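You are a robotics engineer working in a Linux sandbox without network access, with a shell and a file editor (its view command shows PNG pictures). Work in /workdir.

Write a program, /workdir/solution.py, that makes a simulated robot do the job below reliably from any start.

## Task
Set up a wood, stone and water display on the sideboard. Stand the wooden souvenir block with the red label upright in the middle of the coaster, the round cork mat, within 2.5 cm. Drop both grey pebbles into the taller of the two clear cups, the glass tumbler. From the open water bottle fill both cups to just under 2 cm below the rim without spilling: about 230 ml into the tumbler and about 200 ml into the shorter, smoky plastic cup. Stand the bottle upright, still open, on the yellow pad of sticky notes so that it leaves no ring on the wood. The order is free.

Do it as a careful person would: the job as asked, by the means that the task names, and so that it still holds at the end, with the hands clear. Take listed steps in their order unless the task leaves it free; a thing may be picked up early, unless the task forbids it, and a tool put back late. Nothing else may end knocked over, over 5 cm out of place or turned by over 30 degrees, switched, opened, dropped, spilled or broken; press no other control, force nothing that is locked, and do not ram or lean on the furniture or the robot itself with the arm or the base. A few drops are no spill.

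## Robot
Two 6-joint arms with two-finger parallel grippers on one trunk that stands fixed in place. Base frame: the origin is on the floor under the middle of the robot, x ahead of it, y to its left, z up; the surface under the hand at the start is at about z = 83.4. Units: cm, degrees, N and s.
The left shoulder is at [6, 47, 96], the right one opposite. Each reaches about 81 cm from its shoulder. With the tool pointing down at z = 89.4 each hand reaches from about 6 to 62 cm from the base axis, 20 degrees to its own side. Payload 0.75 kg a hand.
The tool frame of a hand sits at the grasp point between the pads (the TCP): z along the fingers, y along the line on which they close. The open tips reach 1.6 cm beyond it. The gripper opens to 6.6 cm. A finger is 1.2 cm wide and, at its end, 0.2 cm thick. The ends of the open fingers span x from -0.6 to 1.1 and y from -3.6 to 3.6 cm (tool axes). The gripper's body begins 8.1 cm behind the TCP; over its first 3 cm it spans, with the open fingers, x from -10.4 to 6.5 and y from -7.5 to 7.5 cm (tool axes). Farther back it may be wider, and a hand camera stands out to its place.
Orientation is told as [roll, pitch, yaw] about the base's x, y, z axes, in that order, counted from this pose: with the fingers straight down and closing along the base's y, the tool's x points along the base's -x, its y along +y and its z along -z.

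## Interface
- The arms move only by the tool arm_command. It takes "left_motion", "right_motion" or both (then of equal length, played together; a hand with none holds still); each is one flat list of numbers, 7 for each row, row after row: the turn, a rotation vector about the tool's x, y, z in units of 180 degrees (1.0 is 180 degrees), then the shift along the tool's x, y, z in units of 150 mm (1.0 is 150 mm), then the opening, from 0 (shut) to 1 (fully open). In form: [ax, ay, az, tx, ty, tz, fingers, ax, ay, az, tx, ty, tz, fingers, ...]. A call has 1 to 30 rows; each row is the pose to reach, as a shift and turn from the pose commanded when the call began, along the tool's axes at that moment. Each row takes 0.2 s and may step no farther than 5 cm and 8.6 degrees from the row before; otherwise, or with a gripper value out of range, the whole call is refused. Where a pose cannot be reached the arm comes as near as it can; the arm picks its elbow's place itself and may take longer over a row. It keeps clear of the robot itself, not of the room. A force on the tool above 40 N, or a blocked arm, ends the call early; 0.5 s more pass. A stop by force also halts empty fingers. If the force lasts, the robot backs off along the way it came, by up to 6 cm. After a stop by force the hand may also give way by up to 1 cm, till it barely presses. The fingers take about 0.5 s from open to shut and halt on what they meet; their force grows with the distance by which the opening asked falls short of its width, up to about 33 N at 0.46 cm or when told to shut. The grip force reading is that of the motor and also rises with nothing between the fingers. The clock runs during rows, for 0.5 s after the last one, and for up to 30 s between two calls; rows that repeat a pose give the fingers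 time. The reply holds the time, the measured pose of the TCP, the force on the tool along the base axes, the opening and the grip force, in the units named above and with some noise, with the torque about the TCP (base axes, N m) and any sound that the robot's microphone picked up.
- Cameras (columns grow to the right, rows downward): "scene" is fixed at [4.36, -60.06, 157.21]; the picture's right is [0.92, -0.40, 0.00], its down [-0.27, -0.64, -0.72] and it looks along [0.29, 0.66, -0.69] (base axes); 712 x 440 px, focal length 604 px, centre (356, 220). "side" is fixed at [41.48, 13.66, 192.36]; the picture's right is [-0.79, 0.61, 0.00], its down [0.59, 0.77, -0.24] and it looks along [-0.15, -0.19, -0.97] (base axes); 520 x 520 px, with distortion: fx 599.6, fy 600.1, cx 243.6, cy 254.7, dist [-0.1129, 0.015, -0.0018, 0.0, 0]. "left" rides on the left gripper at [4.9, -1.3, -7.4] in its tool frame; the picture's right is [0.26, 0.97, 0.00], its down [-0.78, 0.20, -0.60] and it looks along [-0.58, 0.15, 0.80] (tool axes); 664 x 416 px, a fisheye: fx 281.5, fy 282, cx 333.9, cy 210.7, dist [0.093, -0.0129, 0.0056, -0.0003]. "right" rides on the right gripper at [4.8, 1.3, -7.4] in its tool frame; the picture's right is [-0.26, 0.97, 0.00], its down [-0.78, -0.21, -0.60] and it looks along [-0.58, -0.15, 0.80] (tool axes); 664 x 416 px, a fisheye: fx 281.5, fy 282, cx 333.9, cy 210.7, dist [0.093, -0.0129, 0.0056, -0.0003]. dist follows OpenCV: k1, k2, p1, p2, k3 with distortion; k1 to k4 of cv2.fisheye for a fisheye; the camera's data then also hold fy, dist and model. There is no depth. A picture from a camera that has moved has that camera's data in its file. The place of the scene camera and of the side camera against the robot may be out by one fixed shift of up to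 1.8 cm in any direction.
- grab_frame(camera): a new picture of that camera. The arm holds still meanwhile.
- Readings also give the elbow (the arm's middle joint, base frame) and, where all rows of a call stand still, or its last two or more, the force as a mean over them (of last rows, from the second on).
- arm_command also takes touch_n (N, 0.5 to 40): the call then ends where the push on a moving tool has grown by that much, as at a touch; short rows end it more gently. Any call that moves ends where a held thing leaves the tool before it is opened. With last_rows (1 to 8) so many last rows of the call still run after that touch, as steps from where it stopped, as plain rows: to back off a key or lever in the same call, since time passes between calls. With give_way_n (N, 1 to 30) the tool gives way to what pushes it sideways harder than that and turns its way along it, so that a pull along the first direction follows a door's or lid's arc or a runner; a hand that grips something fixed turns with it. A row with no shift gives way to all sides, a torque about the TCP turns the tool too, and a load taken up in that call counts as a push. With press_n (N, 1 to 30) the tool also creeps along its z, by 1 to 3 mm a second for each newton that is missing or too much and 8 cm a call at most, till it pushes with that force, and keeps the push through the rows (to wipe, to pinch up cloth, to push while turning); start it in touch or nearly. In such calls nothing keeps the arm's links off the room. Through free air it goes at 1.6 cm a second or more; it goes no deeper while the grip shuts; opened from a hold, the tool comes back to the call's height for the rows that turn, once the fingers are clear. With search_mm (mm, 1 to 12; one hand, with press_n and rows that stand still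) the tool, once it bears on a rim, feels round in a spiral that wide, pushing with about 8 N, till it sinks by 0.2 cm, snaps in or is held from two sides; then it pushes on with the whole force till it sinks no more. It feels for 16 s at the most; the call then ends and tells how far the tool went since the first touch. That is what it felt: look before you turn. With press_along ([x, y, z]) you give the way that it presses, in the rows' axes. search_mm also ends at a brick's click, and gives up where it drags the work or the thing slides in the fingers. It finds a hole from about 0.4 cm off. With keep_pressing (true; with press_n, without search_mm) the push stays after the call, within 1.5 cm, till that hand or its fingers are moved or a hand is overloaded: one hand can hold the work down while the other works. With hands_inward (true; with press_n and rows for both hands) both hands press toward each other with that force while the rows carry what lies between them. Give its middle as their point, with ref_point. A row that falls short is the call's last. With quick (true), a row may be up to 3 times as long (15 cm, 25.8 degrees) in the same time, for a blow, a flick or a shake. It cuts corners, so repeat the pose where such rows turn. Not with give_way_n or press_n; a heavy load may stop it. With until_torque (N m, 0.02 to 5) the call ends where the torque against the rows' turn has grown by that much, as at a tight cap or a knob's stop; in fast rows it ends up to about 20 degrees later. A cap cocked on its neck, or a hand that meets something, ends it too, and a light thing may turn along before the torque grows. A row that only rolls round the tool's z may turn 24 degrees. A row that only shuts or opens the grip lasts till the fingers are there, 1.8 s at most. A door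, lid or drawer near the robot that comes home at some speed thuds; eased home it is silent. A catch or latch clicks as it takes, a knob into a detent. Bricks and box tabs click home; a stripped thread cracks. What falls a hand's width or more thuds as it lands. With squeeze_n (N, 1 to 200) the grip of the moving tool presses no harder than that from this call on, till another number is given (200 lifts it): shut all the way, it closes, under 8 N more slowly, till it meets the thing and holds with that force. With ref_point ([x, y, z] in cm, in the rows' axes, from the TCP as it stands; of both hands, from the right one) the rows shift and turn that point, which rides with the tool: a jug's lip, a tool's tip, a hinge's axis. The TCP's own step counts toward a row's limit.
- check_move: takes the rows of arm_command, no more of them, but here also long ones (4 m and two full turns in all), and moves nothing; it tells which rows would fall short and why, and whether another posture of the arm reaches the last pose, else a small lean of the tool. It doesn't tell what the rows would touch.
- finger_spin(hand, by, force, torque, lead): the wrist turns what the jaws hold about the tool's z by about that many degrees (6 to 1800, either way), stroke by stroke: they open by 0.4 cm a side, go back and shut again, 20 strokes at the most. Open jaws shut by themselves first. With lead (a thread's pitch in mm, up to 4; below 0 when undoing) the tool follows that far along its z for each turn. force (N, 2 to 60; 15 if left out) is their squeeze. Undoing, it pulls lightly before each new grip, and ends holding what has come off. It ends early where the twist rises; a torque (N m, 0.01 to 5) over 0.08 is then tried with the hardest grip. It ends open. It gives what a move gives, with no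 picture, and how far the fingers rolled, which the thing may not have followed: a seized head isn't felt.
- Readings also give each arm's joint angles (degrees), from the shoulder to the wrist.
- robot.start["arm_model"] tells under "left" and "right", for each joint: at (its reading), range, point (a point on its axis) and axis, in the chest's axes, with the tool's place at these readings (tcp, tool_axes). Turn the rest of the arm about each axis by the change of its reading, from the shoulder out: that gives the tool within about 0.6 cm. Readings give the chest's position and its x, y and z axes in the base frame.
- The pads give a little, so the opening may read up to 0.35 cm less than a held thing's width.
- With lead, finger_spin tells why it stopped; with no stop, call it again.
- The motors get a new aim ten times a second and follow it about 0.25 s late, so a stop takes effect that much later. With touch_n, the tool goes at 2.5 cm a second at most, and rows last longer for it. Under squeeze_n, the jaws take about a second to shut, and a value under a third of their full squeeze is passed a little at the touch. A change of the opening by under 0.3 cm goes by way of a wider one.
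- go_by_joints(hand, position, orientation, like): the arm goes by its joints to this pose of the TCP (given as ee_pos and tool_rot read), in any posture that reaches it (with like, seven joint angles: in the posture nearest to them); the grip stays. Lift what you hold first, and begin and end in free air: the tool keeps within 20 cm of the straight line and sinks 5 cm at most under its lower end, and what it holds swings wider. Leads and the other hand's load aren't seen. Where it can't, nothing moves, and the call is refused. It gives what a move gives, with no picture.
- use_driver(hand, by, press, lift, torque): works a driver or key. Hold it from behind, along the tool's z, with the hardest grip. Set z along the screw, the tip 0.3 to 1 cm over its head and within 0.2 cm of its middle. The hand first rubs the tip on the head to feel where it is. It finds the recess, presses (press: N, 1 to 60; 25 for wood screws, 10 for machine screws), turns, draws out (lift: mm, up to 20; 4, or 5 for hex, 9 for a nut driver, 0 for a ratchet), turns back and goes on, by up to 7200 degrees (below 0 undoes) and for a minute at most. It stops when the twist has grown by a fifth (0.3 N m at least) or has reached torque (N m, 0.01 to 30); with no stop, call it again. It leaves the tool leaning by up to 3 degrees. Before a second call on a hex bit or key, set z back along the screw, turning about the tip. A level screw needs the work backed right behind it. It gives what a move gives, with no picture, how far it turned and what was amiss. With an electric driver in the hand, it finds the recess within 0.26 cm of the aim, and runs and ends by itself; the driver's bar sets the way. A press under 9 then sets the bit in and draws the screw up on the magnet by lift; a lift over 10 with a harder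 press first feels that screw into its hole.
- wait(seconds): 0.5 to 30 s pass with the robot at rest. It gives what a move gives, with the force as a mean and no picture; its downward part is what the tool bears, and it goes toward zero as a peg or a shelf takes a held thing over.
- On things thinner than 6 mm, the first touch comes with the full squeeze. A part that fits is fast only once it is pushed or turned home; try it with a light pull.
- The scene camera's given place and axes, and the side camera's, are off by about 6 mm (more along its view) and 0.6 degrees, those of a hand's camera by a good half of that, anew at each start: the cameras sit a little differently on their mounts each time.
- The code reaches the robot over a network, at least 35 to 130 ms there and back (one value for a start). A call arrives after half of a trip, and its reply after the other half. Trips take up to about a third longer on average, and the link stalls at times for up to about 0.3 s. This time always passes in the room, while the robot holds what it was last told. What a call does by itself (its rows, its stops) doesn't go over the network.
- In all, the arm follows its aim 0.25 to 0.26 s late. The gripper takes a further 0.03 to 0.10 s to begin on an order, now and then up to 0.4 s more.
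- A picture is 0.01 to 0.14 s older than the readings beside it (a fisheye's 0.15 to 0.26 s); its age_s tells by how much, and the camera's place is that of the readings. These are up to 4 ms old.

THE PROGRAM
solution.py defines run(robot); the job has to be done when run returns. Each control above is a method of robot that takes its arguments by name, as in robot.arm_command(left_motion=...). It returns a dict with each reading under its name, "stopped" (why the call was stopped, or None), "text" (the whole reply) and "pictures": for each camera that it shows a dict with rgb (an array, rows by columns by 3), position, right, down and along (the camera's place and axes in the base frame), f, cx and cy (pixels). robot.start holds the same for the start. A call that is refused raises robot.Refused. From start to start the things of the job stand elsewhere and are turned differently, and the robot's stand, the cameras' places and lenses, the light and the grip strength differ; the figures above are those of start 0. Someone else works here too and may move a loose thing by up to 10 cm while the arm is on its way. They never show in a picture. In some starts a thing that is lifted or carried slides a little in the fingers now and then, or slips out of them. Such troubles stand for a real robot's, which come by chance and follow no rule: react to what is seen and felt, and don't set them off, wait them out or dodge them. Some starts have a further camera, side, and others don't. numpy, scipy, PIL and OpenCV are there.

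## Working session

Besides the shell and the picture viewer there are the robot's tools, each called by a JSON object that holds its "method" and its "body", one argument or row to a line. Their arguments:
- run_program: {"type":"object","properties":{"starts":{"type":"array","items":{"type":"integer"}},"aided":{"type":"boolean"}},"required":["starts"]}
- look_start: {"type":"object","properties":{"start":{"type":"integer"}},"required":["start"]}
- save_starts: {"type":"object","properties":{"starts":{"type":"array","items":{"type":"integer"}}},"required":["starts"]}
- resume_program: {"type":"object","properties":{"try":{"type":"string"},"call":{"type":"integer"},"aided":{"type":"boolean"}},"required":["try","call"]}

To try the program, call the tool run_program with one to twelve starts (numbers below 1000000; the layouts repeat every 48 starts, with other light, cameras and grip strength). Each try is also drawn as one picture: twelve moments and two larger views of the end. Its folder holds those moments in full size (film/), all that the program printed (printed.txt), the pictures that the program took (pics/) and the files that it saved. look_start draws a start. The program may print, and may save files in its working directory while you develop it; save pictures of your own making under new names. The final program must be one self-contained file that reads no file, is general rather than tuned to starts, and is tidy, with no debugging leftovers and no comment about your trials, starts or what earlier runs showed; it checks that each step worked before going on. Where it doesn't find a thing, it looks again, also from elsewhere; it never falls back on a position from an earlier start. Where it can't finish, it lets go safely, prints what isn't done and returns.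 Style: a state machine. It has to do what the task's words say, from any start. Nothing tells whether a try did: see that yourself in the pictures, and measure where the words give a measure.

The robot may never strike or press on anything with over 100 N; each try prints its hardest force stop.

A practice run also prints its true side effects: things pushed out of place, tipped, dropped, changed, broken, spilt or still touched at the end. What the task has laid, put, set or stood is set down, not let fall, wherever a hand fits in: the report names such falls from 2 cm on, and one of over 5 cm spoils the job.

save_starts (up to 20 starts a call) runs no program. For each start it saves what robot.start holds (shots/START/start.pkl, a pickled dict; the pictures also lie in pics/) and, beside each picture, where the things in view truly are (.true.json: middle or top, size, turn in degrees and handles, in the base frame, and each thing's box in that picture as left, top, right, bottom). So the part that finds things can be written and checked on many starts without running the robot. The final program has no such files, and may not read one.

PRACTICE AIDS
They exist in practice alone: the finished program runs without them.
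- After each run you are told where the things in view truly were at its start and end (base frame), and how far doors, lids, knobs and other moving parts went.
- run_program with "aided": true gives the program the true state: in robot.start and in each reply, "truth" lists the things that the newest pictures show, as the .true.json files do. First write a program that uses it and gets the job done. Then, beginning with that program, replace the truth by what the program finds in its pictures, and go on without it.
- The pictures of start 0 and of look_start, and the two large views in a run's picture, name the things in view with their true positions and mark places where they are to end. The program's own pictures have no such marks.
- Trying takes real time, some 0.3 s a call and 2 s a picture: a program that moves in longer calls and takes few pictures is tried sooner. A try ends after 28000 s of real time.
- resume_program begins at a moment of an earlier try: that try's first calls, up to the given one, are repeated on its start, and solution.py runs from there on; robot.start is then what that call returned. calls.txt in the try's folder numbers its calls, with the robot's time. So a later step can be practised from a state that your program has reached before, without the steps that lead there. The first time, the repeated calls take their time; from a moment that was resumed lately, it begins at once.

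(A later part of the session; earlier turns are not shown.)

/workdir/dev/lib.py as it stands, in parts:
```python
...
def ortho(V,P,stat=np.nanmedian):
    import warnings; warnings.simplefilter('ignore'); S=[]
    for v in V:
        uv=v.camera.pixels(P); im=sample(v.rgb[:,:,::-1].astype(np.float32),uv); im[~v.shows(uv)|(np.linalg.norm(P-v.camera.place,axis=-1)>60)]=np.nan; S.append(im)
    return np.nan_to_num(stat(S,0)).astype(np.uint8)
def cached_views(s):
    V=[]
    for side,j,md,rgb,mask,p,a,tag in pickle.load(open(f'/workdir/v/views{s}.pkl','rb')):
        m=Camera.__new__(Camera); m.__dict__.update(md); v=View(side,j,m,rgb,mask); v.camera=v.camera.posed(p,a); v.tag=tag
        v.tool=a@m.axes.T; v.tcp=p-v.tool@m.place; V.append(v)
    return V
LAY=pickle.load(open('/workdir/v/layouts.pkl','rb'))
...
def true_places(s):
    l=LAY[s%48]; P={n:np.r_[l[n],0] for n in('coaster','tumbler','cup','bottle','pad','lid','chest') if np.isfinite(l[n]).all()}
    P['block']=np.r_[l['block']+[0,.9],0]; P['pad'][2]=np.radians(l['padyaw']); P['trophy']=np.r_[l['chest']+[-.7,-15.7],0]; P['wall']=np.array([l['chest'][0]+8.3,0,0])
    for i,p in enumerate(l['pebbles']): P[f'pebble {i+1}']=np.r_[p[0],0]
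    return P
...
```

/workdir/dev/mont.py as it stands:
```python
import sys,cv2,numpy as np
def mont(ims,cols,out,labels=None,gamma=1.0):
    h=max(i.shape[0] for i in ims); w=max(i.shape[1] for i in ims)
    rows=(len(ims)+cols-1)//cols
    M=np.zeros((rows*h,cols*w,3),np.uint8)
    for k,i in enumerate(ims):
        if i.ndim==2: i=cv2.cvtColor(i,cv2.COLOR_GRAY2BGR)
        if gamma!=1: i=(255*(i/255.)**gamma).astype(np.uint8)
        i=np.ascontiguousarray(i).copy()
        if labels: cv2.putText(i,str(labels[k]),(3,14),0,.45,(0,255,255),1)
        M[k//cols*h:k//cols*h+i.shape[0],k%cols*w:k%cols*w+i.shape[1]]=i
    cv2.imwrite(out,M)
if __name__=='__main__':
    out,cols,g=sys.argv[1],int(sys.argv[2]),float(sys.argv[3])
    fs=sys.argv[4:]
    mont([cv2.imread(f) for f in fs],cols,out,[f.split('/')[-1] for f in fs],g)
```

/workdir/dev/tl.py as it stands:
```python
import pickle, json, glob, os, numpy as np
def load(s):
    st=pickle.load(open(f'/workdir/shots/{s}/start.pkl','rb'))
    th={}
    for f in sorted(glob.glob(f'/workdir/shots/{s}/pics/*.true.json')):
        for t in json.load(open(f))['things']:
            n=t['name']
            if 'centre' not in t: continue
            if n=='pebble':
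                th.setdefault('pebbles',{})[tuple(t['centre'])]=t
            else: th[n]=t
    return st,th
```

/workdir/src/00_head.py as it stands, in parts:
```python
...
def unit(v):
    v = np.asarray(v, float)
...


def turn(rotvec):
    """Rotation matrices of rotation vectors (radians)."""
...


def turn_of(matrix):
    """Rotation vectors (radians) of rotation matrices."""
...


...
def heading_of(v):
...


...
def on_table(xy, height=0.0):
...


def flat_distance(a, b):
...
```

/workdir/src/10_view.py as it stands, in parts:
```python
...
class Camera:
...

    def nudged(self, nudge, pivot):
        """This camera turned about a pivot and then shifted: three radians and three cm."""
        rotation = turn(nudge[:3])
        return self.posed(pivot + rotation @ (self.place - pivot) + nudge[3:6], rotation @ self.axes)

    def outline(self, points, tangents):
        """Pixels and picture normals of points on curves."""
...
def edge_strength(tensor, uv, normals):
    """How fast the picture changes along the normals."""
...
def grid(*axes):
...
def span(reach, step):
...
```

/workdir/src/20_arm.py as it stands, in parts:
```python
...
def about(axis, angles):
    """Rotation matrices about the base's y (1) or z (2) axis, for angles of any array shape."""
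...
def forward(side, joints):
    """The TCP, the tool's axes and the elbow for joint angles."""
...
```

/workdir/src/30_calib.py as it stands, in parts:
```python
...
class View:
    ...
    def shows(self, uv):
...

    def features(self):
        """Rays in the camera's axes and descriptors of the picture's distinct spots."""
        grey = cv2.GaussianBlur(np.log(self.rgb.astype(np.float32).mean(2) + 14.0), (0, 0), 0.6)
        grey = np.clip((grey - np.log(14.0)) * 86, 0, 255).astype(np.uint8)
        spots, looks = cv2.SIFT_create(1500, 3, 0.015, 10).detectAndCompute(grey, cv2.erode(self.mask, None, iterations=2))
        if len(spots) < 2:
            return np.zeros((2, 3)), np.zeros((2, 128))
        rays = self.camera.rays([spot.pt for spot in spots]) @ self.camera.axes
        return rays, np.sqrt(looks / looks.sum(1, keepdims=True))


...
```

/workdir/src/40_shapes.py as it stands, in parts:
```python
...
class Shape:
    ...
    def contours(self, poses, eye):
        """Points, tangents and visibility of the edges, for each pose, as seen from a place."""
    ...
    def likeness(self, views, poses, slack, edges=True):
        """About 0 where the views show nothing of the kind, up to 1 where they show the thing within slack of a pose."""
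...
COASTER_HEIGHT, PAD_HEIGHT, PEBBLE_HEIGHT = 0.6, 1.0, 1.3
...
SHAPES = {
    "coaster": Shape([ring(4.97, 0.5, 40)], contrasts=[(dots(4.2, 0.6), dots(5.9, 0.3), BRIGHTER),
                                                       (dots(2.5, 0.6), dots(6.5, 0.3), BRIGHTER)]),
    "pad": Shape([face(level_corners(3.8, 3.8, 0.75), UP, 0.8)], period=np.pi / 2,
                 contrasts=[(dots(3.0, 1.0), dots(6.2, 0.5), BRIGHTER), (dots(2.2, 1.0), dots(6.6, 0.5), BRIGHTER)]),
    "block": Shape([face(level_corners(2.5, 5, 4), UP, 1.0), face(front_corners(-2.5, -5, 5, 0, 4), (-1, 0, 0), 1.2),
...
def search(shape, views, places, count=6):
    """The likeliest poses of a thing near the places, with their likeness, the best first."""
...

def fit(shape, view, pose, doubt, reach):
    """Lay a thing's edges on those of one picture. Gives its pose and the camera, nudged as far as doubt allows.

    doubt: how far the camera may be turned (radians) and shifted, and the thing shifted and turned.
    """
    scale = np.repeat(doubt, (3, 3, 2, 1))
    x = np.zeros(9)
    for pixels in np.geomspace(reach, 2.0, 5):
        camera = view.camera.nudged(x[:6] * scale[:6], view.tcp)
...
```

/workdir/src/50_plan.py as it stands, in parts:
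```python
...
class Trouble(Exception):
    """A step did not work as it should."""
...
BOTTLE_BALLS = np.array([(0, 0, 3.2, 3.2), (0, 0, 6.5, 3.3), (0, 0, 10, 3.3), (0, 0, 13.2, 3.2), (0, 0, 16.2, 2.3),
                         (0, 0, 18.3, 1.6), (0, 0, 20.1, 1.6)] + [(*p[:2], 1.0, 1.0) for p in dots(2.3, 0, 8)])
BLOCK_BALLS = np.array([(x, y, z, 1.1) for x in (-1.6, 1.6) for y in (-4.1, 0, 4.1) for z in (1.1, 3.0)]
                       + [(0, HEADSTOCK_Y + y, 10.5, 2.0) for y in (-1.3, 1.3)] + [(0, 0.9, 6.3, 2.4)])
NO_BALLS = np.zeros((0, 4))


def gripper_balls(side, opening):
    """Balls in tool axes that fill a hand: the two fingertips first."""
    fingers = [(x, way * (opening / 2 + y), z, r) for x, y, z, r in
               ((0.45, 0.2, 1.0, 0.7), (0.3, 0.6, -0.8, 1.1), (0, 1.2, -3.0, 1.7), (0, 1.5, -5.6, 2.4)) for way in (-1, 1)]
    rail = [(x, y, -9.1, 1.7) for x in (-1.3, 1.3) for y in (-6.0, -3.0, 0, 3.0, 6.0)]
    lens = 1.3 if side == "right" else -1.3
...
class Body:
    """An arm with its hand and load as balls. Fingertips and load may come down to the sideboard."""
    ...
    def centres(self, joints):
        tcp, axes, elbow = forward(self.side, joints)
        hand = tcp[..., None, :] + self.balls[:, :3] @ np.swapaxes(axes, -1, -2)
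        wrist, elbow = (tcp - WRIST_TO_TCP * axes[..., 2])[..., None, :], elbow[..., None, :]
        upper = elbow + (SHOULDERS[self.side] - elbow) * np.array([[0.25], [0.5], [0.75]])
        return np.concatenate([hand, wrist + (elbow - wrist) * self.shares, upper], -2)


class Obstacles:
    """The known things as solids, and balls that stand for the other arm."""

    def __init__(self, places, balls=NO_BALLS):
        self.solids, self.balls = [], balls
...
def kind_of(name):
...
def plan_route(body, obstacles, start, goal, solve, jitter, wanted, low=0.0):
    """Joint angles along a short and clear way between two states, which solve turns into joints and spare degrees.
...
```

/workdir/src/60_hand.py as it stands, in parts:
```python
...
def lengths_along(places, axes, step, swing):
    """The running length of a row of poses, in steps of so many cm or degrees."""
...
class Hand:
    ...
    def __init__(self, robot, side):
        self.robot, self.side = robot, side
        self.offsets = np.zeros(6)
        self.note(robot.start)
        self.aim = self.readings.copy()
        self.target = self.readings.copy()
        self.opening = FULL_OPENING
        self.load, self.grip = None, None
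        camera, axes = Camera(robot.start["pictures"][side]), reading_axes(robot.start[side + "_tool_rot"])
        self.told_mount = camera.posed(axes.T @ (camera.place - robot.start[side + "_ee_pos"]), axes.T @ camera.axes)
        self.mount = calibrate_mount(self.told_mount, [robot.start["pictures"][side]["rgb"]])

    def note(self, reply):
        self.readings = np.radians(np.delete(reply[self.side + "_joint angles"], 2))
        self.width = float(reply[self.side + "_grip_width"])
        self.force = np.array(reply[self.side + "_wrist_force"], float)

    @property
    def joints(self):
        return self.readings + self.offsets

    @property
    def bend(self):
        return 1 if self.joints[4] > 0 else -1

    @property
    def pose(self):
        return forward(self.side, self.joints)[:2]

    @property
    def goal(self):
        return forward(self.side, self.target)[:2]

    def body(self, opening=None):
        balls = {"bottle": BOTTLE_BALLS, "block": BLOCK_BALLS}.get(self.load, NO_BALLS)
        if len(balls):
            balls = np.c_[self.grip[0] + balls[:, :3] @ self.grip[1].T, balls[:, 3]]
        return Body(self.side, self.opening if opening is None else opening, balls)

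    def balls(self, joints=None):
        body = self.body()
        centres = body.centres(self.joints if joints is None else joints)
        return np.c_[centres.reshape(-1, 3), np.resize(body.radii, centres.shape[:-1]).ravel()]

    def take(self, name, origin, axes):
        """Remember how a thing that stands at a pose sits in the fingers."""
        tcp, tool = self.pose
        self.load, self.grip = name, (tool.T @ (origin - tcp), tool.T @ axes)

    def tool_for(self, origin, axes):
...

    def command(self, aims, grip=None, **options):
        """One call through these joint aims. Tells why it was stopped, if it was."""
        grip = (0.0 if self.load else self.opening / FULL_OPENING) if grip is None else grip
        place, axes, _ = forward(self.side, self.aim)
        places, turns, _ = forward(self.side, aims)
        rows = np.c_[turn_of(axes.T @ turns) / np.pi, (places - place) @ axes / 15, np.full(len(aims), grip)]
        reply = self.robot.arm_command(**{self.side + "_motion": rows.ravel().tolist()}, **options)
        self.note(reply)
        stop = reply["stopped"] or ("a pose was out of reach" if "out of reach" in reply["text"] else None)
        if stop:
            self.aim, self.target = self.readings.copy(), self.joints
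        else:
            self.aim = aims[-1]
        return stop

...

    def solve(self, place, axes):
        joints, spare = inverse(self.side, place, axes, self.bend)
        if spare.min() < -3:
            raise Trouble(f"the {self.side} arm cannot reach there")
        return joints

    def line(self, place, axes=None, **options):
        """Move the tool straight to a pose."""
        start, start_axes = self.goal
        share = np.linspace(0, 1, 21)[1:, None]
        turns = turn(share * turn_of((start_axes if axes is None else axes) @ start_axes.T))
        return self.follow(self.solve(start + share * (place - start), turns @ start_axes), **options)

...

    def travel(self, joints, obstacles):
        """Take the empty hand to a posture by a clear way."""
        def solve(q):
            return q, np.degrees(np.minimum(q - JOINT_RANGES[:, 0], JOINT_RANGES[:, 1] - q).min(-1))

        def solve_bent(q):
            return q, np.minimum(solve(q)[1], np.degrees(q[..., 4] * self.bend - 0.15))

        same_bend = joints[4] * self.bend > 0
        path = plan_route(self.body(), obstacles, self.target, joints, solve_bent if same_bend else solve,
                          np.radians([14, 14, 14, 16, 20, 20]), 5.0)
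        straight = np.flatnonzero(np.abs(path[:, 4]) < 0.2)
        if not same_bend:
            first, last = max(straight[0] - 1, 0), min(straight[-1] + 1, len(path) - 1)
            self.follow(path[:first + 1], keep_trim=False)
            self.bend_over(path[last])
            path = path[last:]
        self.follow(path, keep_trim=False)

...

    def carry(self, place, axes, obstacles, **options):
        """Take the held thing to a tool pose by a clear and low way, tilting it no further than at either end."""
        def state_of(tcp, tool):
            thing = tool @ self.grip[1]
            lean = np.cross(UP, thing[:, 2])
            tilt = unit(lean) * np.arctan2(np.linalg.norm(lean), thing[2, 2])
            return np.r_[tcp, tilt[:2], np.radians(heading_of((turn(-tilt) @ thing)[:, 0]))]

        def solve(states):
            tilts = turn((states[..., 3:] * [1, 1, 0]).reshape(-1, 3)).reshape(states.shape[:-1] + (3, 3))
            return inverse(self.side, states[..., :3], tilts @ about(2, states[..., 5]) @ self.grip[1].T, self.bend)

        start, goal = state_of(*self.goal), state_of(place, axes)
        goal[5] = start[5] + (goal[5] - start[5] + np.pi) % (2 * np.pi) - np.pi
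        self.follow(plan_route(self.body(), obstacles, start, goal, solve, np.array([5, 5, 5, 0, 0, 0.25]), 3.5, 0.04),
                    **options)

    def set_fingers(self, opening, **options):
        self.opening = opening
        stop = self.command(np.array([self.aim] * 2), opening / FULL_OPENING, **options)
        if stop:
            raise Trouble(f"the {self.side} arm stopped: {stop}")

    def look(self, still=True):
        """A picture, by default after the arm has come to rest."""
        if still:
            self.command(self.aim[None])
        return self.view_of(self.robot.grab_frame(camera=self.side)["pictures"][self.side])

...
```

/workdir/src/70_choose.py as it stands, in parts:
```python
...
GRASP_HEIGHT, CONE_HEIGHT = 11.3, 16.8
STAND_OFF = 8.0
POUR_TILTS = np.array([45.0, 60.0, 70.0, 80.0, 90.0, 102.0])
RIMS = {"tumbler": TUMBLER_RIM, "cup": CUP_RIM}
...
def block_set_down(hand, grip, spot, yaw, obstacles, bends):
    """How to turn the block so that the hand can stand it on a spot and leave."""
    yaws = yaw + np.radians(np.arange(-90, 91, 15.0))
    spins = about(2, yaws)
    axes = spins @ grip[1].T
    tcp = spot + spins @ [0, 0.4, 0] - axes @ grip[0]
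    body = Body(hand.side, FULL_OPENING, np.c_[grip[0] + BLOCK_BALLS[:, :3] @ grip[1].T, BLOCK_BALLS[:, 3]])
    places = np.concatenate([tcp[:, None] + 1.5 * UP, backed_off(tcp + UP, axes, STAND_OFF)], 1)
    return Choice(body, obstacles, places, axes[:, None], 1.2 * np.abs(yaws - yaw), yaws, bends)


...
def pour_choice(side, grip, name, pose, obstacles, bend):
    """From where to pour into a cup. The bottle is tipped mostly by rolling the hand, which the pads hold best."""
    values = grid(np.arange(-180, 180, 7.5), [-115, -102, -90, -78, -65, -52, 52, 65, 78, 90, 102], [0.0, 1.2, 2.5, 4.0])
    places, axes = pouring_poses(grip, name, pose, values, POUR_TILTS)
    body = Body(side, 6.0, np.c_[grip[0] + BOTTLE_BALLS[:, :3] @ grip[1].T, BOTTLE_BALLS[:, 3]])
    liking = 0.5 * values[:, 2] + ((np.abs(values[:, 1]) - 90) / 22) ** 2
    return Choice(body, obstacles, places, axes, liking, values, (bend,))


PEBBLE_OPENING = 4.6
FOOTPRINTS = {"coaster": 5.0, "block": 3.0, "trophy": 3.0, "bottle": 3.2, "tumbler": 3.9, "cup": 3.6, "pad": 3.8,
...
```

```bash
cd /workdir && python - <<'E'
import re
def sub(f,a,b):
    s=open(f).read(); assert s.count(a)==1,(f,a,s.count(a)); open(f,'w').write(s.replace(a,b))
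sub('src/30_calib.py','''    def features(self):''','''    def within(self, origin, axes):
        """This view as if a frame at this pose lay on the sideboard at x = y = 0."""
        other = copy.copy(self)
        other.camera = self.camera.posed(TABLE * UP + (self.camera.place - origin) @ axes, axes.T @ self.camera.axes)
        return other

    def hiding(self, balls):
        """This view without the part that a thing made of balls covers."""
        other = copy.copy(self)
        skin = balls[:, None, :3] + (balls[:, None, 3:] + 0.4) * unit(grid(*[span(1, 1)] * 3))
        other.mask = self.mask.copy()
        cv2.fillConvexPoly(other.mask, cv2.convexHull(self.camera.pixels(skin.reshape(-1, 3)).astype(np.int32)), 0)
        return other

    def features(self):''')
s=open('src/40_shapes.py').read(); s=s[:s.index('def fit(')]+'''def fit(shape, view, origin, axes, doubt, reach):
    """Lay a thing's edges on those of one picture. Gives its origin and axes as that hand sees them.

    doubt: how far it may be turned about the TCP (radians) and shifted, and moved and turned on its own base.
    reach: how far from the guess its edges may lie, in cm.
    """
    scale = np.repeat(doubt, (3, 3, 2, 1))

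    def posed(x):
        swing, shift, (dx, dy, spin) = turn(x[:3] * scale[:3]), x[3:6] * scale[3:6], x[6:] * scale[6:]
        return view.tcp + swing @ (origin + axes @ [dx, dy, 0] - view.tcp) + shift, swing @ axes @ about(2, spin)

    x = np.zeros(9)
    distance = np.linalg.norm(origin + axes @ shape.middle - view.camera.place)
    for pixels in np.geomspace(max(reach * view.camera.focal[0] / distance, 3.0), 2.0, 5):
        camera = view.within(*posed(x)).camera
        points, tangents, seen = (part[0] for part in shape.contours(np.zeros((1, 3)), camera.place))
        uv, normals = camera.outline(points, tangents)
        seen = seen & view.shows(uv)
        points, uv, normals, steps = points[seen] - TABLE * UP, uv[seen], normals[seen], span(pixels, 0.25)
        if len(points) < 6:
            break
        strength = edge_strength(view.tensor, uv[:, None] + normals[:, None] * steps[:, None], normals[:, None])
        best = (np.sqrt(strength) * np.exp(-0.5 * (steps / pixels) ** 2)).argmax(1)
        found = uv + normals * steps[best, None]
        weight = np.minimum(strength.max(1) / 0.03, 1) * (best > 0) * (best < len(steps) - 1)

        def misfit(x):
            place, spin = posed(x)
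            errors = ((view.camera.pixels(place + points @ spin.T) - found) * normals).sum(1) / max(pixels / 3, 1.0)
            return np.r_[0.6 * weight * errors / np.sqrt(1 + errors ** 2 / 3), x]

        x = least_squares(misfit, x, max_nfev=10).x
    return posed(x)
'''
open('src/40_shapes.py','w').write(s)
sub('src/10_view.py','''    def nudged(self, nudge, pivot):
        """This camera turned about a pivot and then shifted: three radians and three cm."""
        rotation = turn(nudge[:3])
        return self.posed(pivot + rotation @ (self.place - pivot) + nudge[3:6], rotation @ self.axes)

''','')
sub('src/50_plan.py','''NO_BALLS = np.zeros((0, 4))
''','''NO_BALLS = np.zeros((0, 4))
LOAD_BALLS = {"bottle": BOTTLE_BALLS, "block": BLOCK_BALLS}


def placed_balls(name, origin, axes):
    balls = LOAD_BALLS.get(name, NO_BALLS)
    return np.c_[origin + balls[:, :3] @ axes.T, balls[:, 3]]
''')
sub('src/50_plan.py','''        return np.concatenate([hand, wrist + (elbow - wrist) * self.shares, upper], -2)
''','''        return np.concatenate([hand, wrist + (elbow - wrist) * self.shares, upper], -2)

    def room(self, joints):
        """The balls that the arm fills at one posture or at several."""
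        centres = self.centres(joints)
        return np.c_[centres.reshape(-1, 3), np.resize(self.radii, centres.shape[:-1]).ravel()]
''')
sub('src/60_hand.py','''    def body(self, opening=None):
        balls = {"bottle": BOTTLE_BALLS, "block": BLOCK_BALLS}.get(self.load, NO_BALLS)
        if len(balls):
            balls = np.c_[self.grip[0] + balls[:, :3] @ self.grip[1].T, balls[:, 3]]
        return Body(self.side, self.opening if opening is None else opening, balls)

    def balls(self, joints=None):
        body = self.body()
        centres = body.centres(self.joints if joints is None else joints)
        return np.c_[centres.reshape(-1, 3), np.resize(body.radii, centres.shape[:-1]).ravel()]

    def take(self, name, origin, axes):
        """Remember how a thing that stands at a pose sits in the fingers."""
        tcp, tool = self.pose
        self.load, self.grip = name, (tool.T @ (origin - tcp), tool.T @ axes)
''','''    @property
    def body(self):
        return Body(self.side, self.width, placed_balls(self.load, *self.grip) if self.load else NO_BALLS)

    def grasp(self, name, origin, axes, width, force):
        """Shut the fingers on a thing at a pose, which should leave them within a range of widths."""
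        self.set_fingers(0.0, squeeze_n=force)
        if not width[0] < self.width < width[1]:
            raise Trouble(f"the fingers found no hold on the {name}")
        tcp, tool = self.pose
        self.load, self.grip, self.held_width = name, (tool.T @ (origin - tcp), tool.T @ axes), self.width

    def release(self, opening):
        self.load = None
        self.set_fingers(opening)

    @property
    def holds(self):
        return self.load is not None and self.width > 0.6 * self.held_width
''')
sub('src/60_hand.py','''        self.load, self.grip = None, None
''','''        self.load, self.grip, self.held_width = None, None, 0.0
        self.way_out = []
''')
sub('src/60_hand.py','''    def note(self, reply):
''','''    def note(self, reply):
        self.time = float(reply["t"])
''')
s=open('src/60_hand.py').read()
a=s.index('    def command(self'); b=s.index('    def solve(self, place')
s=s[:a]+'''    def command(self, aims, **options):
        """One call through these joint aims."""
        place, axes, _ = forward(self.side, self.aim)
        places, turns, _ = forward(self.side, aims)
        rows = np.c_[turn_of(axes.T @ turns) / np.pi, (places - place) @ axes / 15,
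                     np.full(len(aims), self.opening / FULL_OPENING)]
        reply = self.robot.arm_command(**{self.side + "_motion": rows.ravel().tolist()}, **options)
        self.note(reply)
        self.aim = aims[-1]
        stop = reply["stopped"] or ("a pose was out of reach" if "out of reach" in reply["text"] else None)
        if stop:
            self.aim, self.target = self.readings.copy(), self.joints
            raise Trouble(f"the {self.side} arm stopped: {stop}")
        if self.load and not self.holds:
            raise Trouble(f"the {self.load} slipped out of the fingers")

    def follow(self, path, step=4.5, swing=8.0, keep_trim=True):
        """Move smoothly along true joint angles by at most so many cm and degrees a row."""
        trim = self.aim - self.target + self.offsets
        path = np.vstack([self.target, path])
        fading = np.ones(len(path)) if keep_trim else np.linspace(1, 0, len(path))
        aims = path - self.offsets + trim * fading[:, None]
        length = lengths_along(*forward(self.side, aims)[:2], step, swing)
        calls = int(np.ceil(1.4 * length[-1] / 28))
        rows = int(np.ceil(1.4 * length[-1] / calls))
        time = np.arange(1, rows + 1) / rows
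        eased = time - 0.35 * np.sin(2 * np.pi * time) / (2 * np.pi)
        for call in range(calls):
            marks = (call + eased) / calls * length[-1]
            self.target = np.array([np.interp(marks[-1], length, joint) for joint in path.T])
            self.command(np.array([np.interp(marks, length, joint) for joint in aims.T]).T)

'''+s[b:]
a=s.index('    def line(self'); b=s.index('    def travel(self')
s=s[:a]+'''    def line(self, place, axes=None, **pace):
        """Move the tool straight to a pose."""
        start, start_axes = self.goal
        share = np.linspace(0, 1, 21)[1:, None]
        turns = turn(share * turn_of((start_axes if axes is None else axes) @ start_axes.T))
        self.follow(self.solve(start + share * (place - start), turns @ start_axes), **pace)

    def shift(self, by, **pace):
        self.line(self.goal[0] + by, **pace)

    def catch_up(self, share):
        """Let the next move make up for a share of what the soft joints trail behind their target."""
        self.target = self.target + share * np.clip(self.joints - self.target, -0.04, 0.04)

    def settle(self, within=0.2, tries=4):
        target, (goal, goal_axes) = self.target, self.goal
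        for _ in range(tries):
            place, axes = self.pose
            if np.linalg.norm(place - goal) < within and np.linalg.norm(turn_of(axes @ goal_axes.T)) < within / 14:
                break
            self.catch_up(0.8)
            self.follow(target[None], step=0.8)

    def touch_down(self, place, axes):
        """Lower the tool to about a place until the fingertips or the held thing bear lightly on what is below."""
        self.line(place + UP, axes, step=1.0)
        self.settle(0.25)
        for height in np.arange(0.6, -2.0, -0.3):
            self.catch_up(0.4)
            self.line(place + height * UP, axes)
            above = self.pose[0][2] - place[2]
            if above - height > 0.5 and above < 0.6:
                self.shift(0.5 * UP)
                return
            if above - height > 1.3:
                break
        self.shift(3 * UP, step=1.5)
        raise Trouble(f"the {self.side} hand did not touch down where it should")

    def back_out(self):
        while self.way_out:
            self.line(*self.way_out.pop(0), step=1.5)

'''+s[b:]
s=s.replace('plan_route(self.body(), ','plan_route(self.body, ')
a=s.index('    def set_fingers(self'); b=s.index('    def look(self')
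s=s[:a]+'''    def set_fingers(self, opening, **options):
        if opening != self.opening:
            self.opening = opening
            self.command(np.array([self.aim] * 2), **options)

'''+s[b:]
s=s.replace('def carry(self, place, axes, obstacles, **options)','def carry(self, place, axes, obstacles, **pace)').replace('''3.5, 0.04),
                    **options)''','''3.5, 0.04),
                    **pace)''')
open('src/60_hand.py','w').write(s)
sub('src/70_choose.py','np.c_[grip[0] + BLOCK_BALLS[:, :3] @ grip[1].T, BLOCK_BALLS[:, 3]]','placed_balls("block", *grip)')
sub('src/70_choose.py','np.c_[grip[0] + BOTTLE_BALLS[:, :3] @ grip[1].T, BOTTLE_BALLS[:, 3]]','placed_balls("bottle", *grip)')
E
cat > src/45_scene.py <<'E'
# ---------------------------------------------------------------- placeholder
E
rm src/45_scene.py
cat > src/55_scene.py <<'E'
# ---------------------------------------------------------------- where the things are

FOOTPRINTS = {"coaster": 5.0, "block": 2.5, "trophy": 3.0, "chest": 6.5, "bottle": 3.2, "tumbler": 3.4, "cup": 3.2,
              "pad": 3.8, "lid": 1.6, "pebble": 1.1}
LEAST_LIKENESS = {"coaster": 0.5, "block": 0.42, "trophy": 0.3, "chest": 0.35, "bottle": 0.3, "tumbler": 0.28,
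                  "cup": 0.28, "pad": 0.35, "lid": 0.4, "pebble": 0.22, "wall": 0.2, "lamp": 0.3}
SUPPORTS = {"block": ("coaster", COASTER_HEIGHT), "bottle": ("pad", PAD_HEIGHT)}
NEEDED = ("coaster", "block", "bottle", "tumbler", "cup", "pad", "pebble 1", "pebble 2")
STANDING_DOUBT = (0.012, 0.3, 0.6, 0.08)


class Scene:
    """The things' poses on the sideboard, as far as the pictures have told."""

    def __init__(self):
        self.places = {}

    def without(self, *names):
        return {name: pose for name, pose in self.places.items() if name not in names}

    def base_of(self, name, pose):
        """How high over the sideboard a thing stands at a pose."""
        support, height = SUPPORTS.get(name, (None, 0.0))
        return height if support in self.places and flat_distance(pose, self.places[support]) < 3.5 else 0.0

    def frame(self, name):
        pose = self.places[name]
        return on_table(pose, self.base_of(name, pose)), about(2, pose[2])

    def candidates(self, name, views, places, count=6):
        """Likeness and pose of what looks like a thing near these places and overlaps no other thing."""
        kind = kind_of(name)
        stacked = [each for thing, (support, _) in SUPPORTS.items() if name in (thing, support) for each in (thing, support)]
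        others = Obstacles(self.without(name, *stacked))

        def has_room(xy):
            return others.distance(np.c_[xy, np.full(len(xy), TABLE + 0.2)]) > FOOTPRINTS[kind] - 0.9

        found = search(SHAPES[kind], views, places[has_room(places)], count)
        return [(score, pose) for score, pose in found if score > LEAST_LIKENESS[kind] and has_room(pose[None, :2])[0]]

    def survey(self, views):
        """Find everything afresh, the plainest things first."""
        self.places = {}
        self.find_along("wall", views, grid(np.arange(40, 90, 0.25), [-25.0]))
        area = grid(np.arange(20, self.places.get("wall", [76])[0], 0.6), np.arange(-62, 50, 0.6))
        for name in ("coaster", "block", "trophy", "chest", "bottle", "tumbler", "cup", "pad", "lid", "pebble 1", "pebble 2"):
            found = self.candidates(name, views, area)
            if found:
                self.places[name] = found[0][1]
        if "wall" in self.places:
            rightmost = min(pose[1] for pose in self.places.values())
            self.find_along("lamp", views, grid(self.places["wall"][0] - np.arange(5, 9, 0.5), np.arange(-85, rightmost - 3, 0.3)))

    def find_along(self, name, views, places):
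        poses = np.c_[places, np.zeros(len(places))]
        scores = SHAPES[name].likeness(views, poses, 0.3)
        if scores.max() > LEAST_LIKENESS[name]:
            self.places[name] = poses[np.argmax(scores)]

    def spot(self, name, view, reach):
        """Find a thing in a view, within reach of where it was. Gives its origin and axes as that hand sees them."""
        before = self.places[name]
        for thing in LOAD_BALLS:
            if thing != name and thing in self.places and SHAPES[kind_of(name)].middle[2] < 1:
                view = view.hiding(placed_balls(thing, *self.frame(thing)))
        base = self.base_of(name, before)
        steps = grid(span(reach, 0.6), span(reach, 0.6))
        found = self.candidates(name, [view.within(on_table((0, 0), base), np.eye(3))],
                                before[:2] + steps[np.hypot(*steps.T) <= reach], 4)
        if not found:
            return None
        _, pose = max(found, key=lambda entry: entry[0] + 0.15 * (flat_distance(entry[1], before) < 1.5))
        self.places[name] = pose
        origin, axes = fit(SHAPES[kind_of(name)], view, *self.frame(name), STANDING_DOUBT, 0.5)
        self.places[name] = np.r_[origin[:2], np.radians(heading_of(axes[:, 0])) * bool(SHAPES[kind_of(name)].period)]
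        return origin, axes
E
python - <<'E'
s=open('/workdir/src/70_choose.py').read()
s=s[:s.index('PEBBLE_OPENING = 4.6')].rstrip()+'\n'
s=s.replace('STAND_OFF = 8.0\n','STAND_OFF, PEBBLE_OPENING = 8.0, 4.6\n')
open('/workdir/src/70_choose.py','w').write(s)
E
cat > dev/t21.py <<'E'
exec(open('/workdir/dev/lib.py').read())
for s in range(100,104):
    V=cached_views(s); t0=time.time(); S=Scene(); S.survey(V); P=true_places(s); o='%d %.0fs'%(s,time.time()-t0)
    for n,p in S.places.items():
        c=[q for m,q in P.items() if kind_of(m)==kind_of(n)]
        sc=SHAPES[kind_of(n)].likeness(V,p[None],.16)[0]
        o+=' %s %.2f(%s)'%(n,sc,'%.1f,%.1f'%tuple(min((p-q for q in c),key=lambda d:np.hypot(*d[:2]))[:2]) if c else '%.1f,%.1f'%tuple(p[:2]-P['chest'][:2]))
    print(o)
E
python dev/t21.py
```

```text
100 10s wall 0.79(2.5,-25.0) coaster 0.88(0.1,-0.4) block 0.66(0.2,0.0) trophy 0.56(0.0,-0.2) chest 0.65(0.4,-0.1) bottle 0.50(0.3,-0.2) tumbler 0.52(0.2,-0.2) cup 0.49(0.6,-0.3) pad 0.52(0.7,-0.3) lid 0.58(0.6,-0.6) pebble 1 0.60(0.1,-0.4) pebble 2 0.45(0.2,-0.3) lamp 0.54(2.8,-67.1)
101 11s wall 0.69(-0.8,-25.0) coaster 0.87(-0.1,-0.3) block 0.69(-0.1,-0.1) trophy 0.57(-0.6,-0.5) chest 0.58(-0.3,-0.9) bottle 0.67(-0.4,-0.1) tumbler 0.50(-0.2,-0.0) cup 0.55(0.0,0.2) pad 0.81(-0.0,-0.2) lid 0.60(0.1,-0.2) pebble 1 0.50(-0.3,-0.2) pebble 2 0.35(-0.4,-0.3) lamp 0.74(1.0,-78.7)
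102 10s wall 0.83(1.5,-25.0) coaster 0.81(-0.4,-0.0) block 0.67(-0.3,0.1) trophy 0.56(-0.4,-0.2) chest 0.61(-0.2,-0.3) bottle 0.62(-0.5,-0.3) tumbler 0.46(-0.4,-0.1) cup 0.59(-0.1,0.0) pad 0.82(-0.2,-0.1) lid 0.76(-0.3,-0.2) pebble 1 0.64(-0.3,-0.2) pebble 2 0.50(-0.5,-0.2) lamp 0.54(3.3,-81.4)
103 10s wall 0.68(0.0,-25.0) coaster 0.85(-0.6,-0.1) block 0.74(-0.5,0.3) trophy 0.59(-0.8,0.1) chest 0.67(-0.4,-0.1) bottle 0.63(-0.1,-0.0) tumbler 0.55(-0.2,0.0) cup 0.63(-0.2,0.1) pad 0.74(-0.2,0.1) lid 0.64(-0.2,-0.2) pebble 1 0.71(-0.4,-0.1) pebble 2 0.50(-0.6,-0.1) lamp 0.71(1.3,-68.3)
```

```bash
cd /workdir && cat > dev/t22.py <<'E'
exec(open('/workdir/dev/lib.py').read())
ims=[]
for s in range(100,104):
    V=cached_views(s); c=LAY[s%48]['chest']; X=c[0]+np.arange(16,-4,-.1); Y=c[1]+np.arange(-8,-90,-.1)
    P=np.stack([X[:,None]+0*Y,Y+0*X[:,None],np.full((len(X),len(Y)),TABLE)],-1); im=ortho(V,P)
    im[77,::4]=(0,255,0); ims.append(im)
    xs=c[0]+np.arange(5,14,.5); print(s,SHAPES['wall'].likeness(V,np.c_[xs,0*xs-25,0*xs],.3))
mont(ims,2,'v/a.png',None,.7)
E
rm -f v/a.png; python dev/t22.py
```

```text
100 [-0.09 -0.1  -0.1  -0.06  0.06  0.29  0.48  0.56  0.6   0.68  0.76  0.78  0.78  0.75  0.64  0.48  0.38  0.32]
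101 [0.03 0.19 0.25 0.34 0.55 0.69 0.69 0.59 0.55 0.6  0.61 0.6  0.55 0.44 0.33 0.27 0.24 0.21]
102 [-0.27 -0.25 -0.15  0.14  0.37  0.52  0.62  0.73  0.8   0.82  0.82  0.8   0.71  0.57  0.44  0.37  0.32  0.27]
103 [-0.15 -0.16 -0.02  0.24  0.47  0.61  0.66  0.64  0.66  0.68  0.67  0.65  0.55  0.4   0.32  0.28  0.27  0.23]
```

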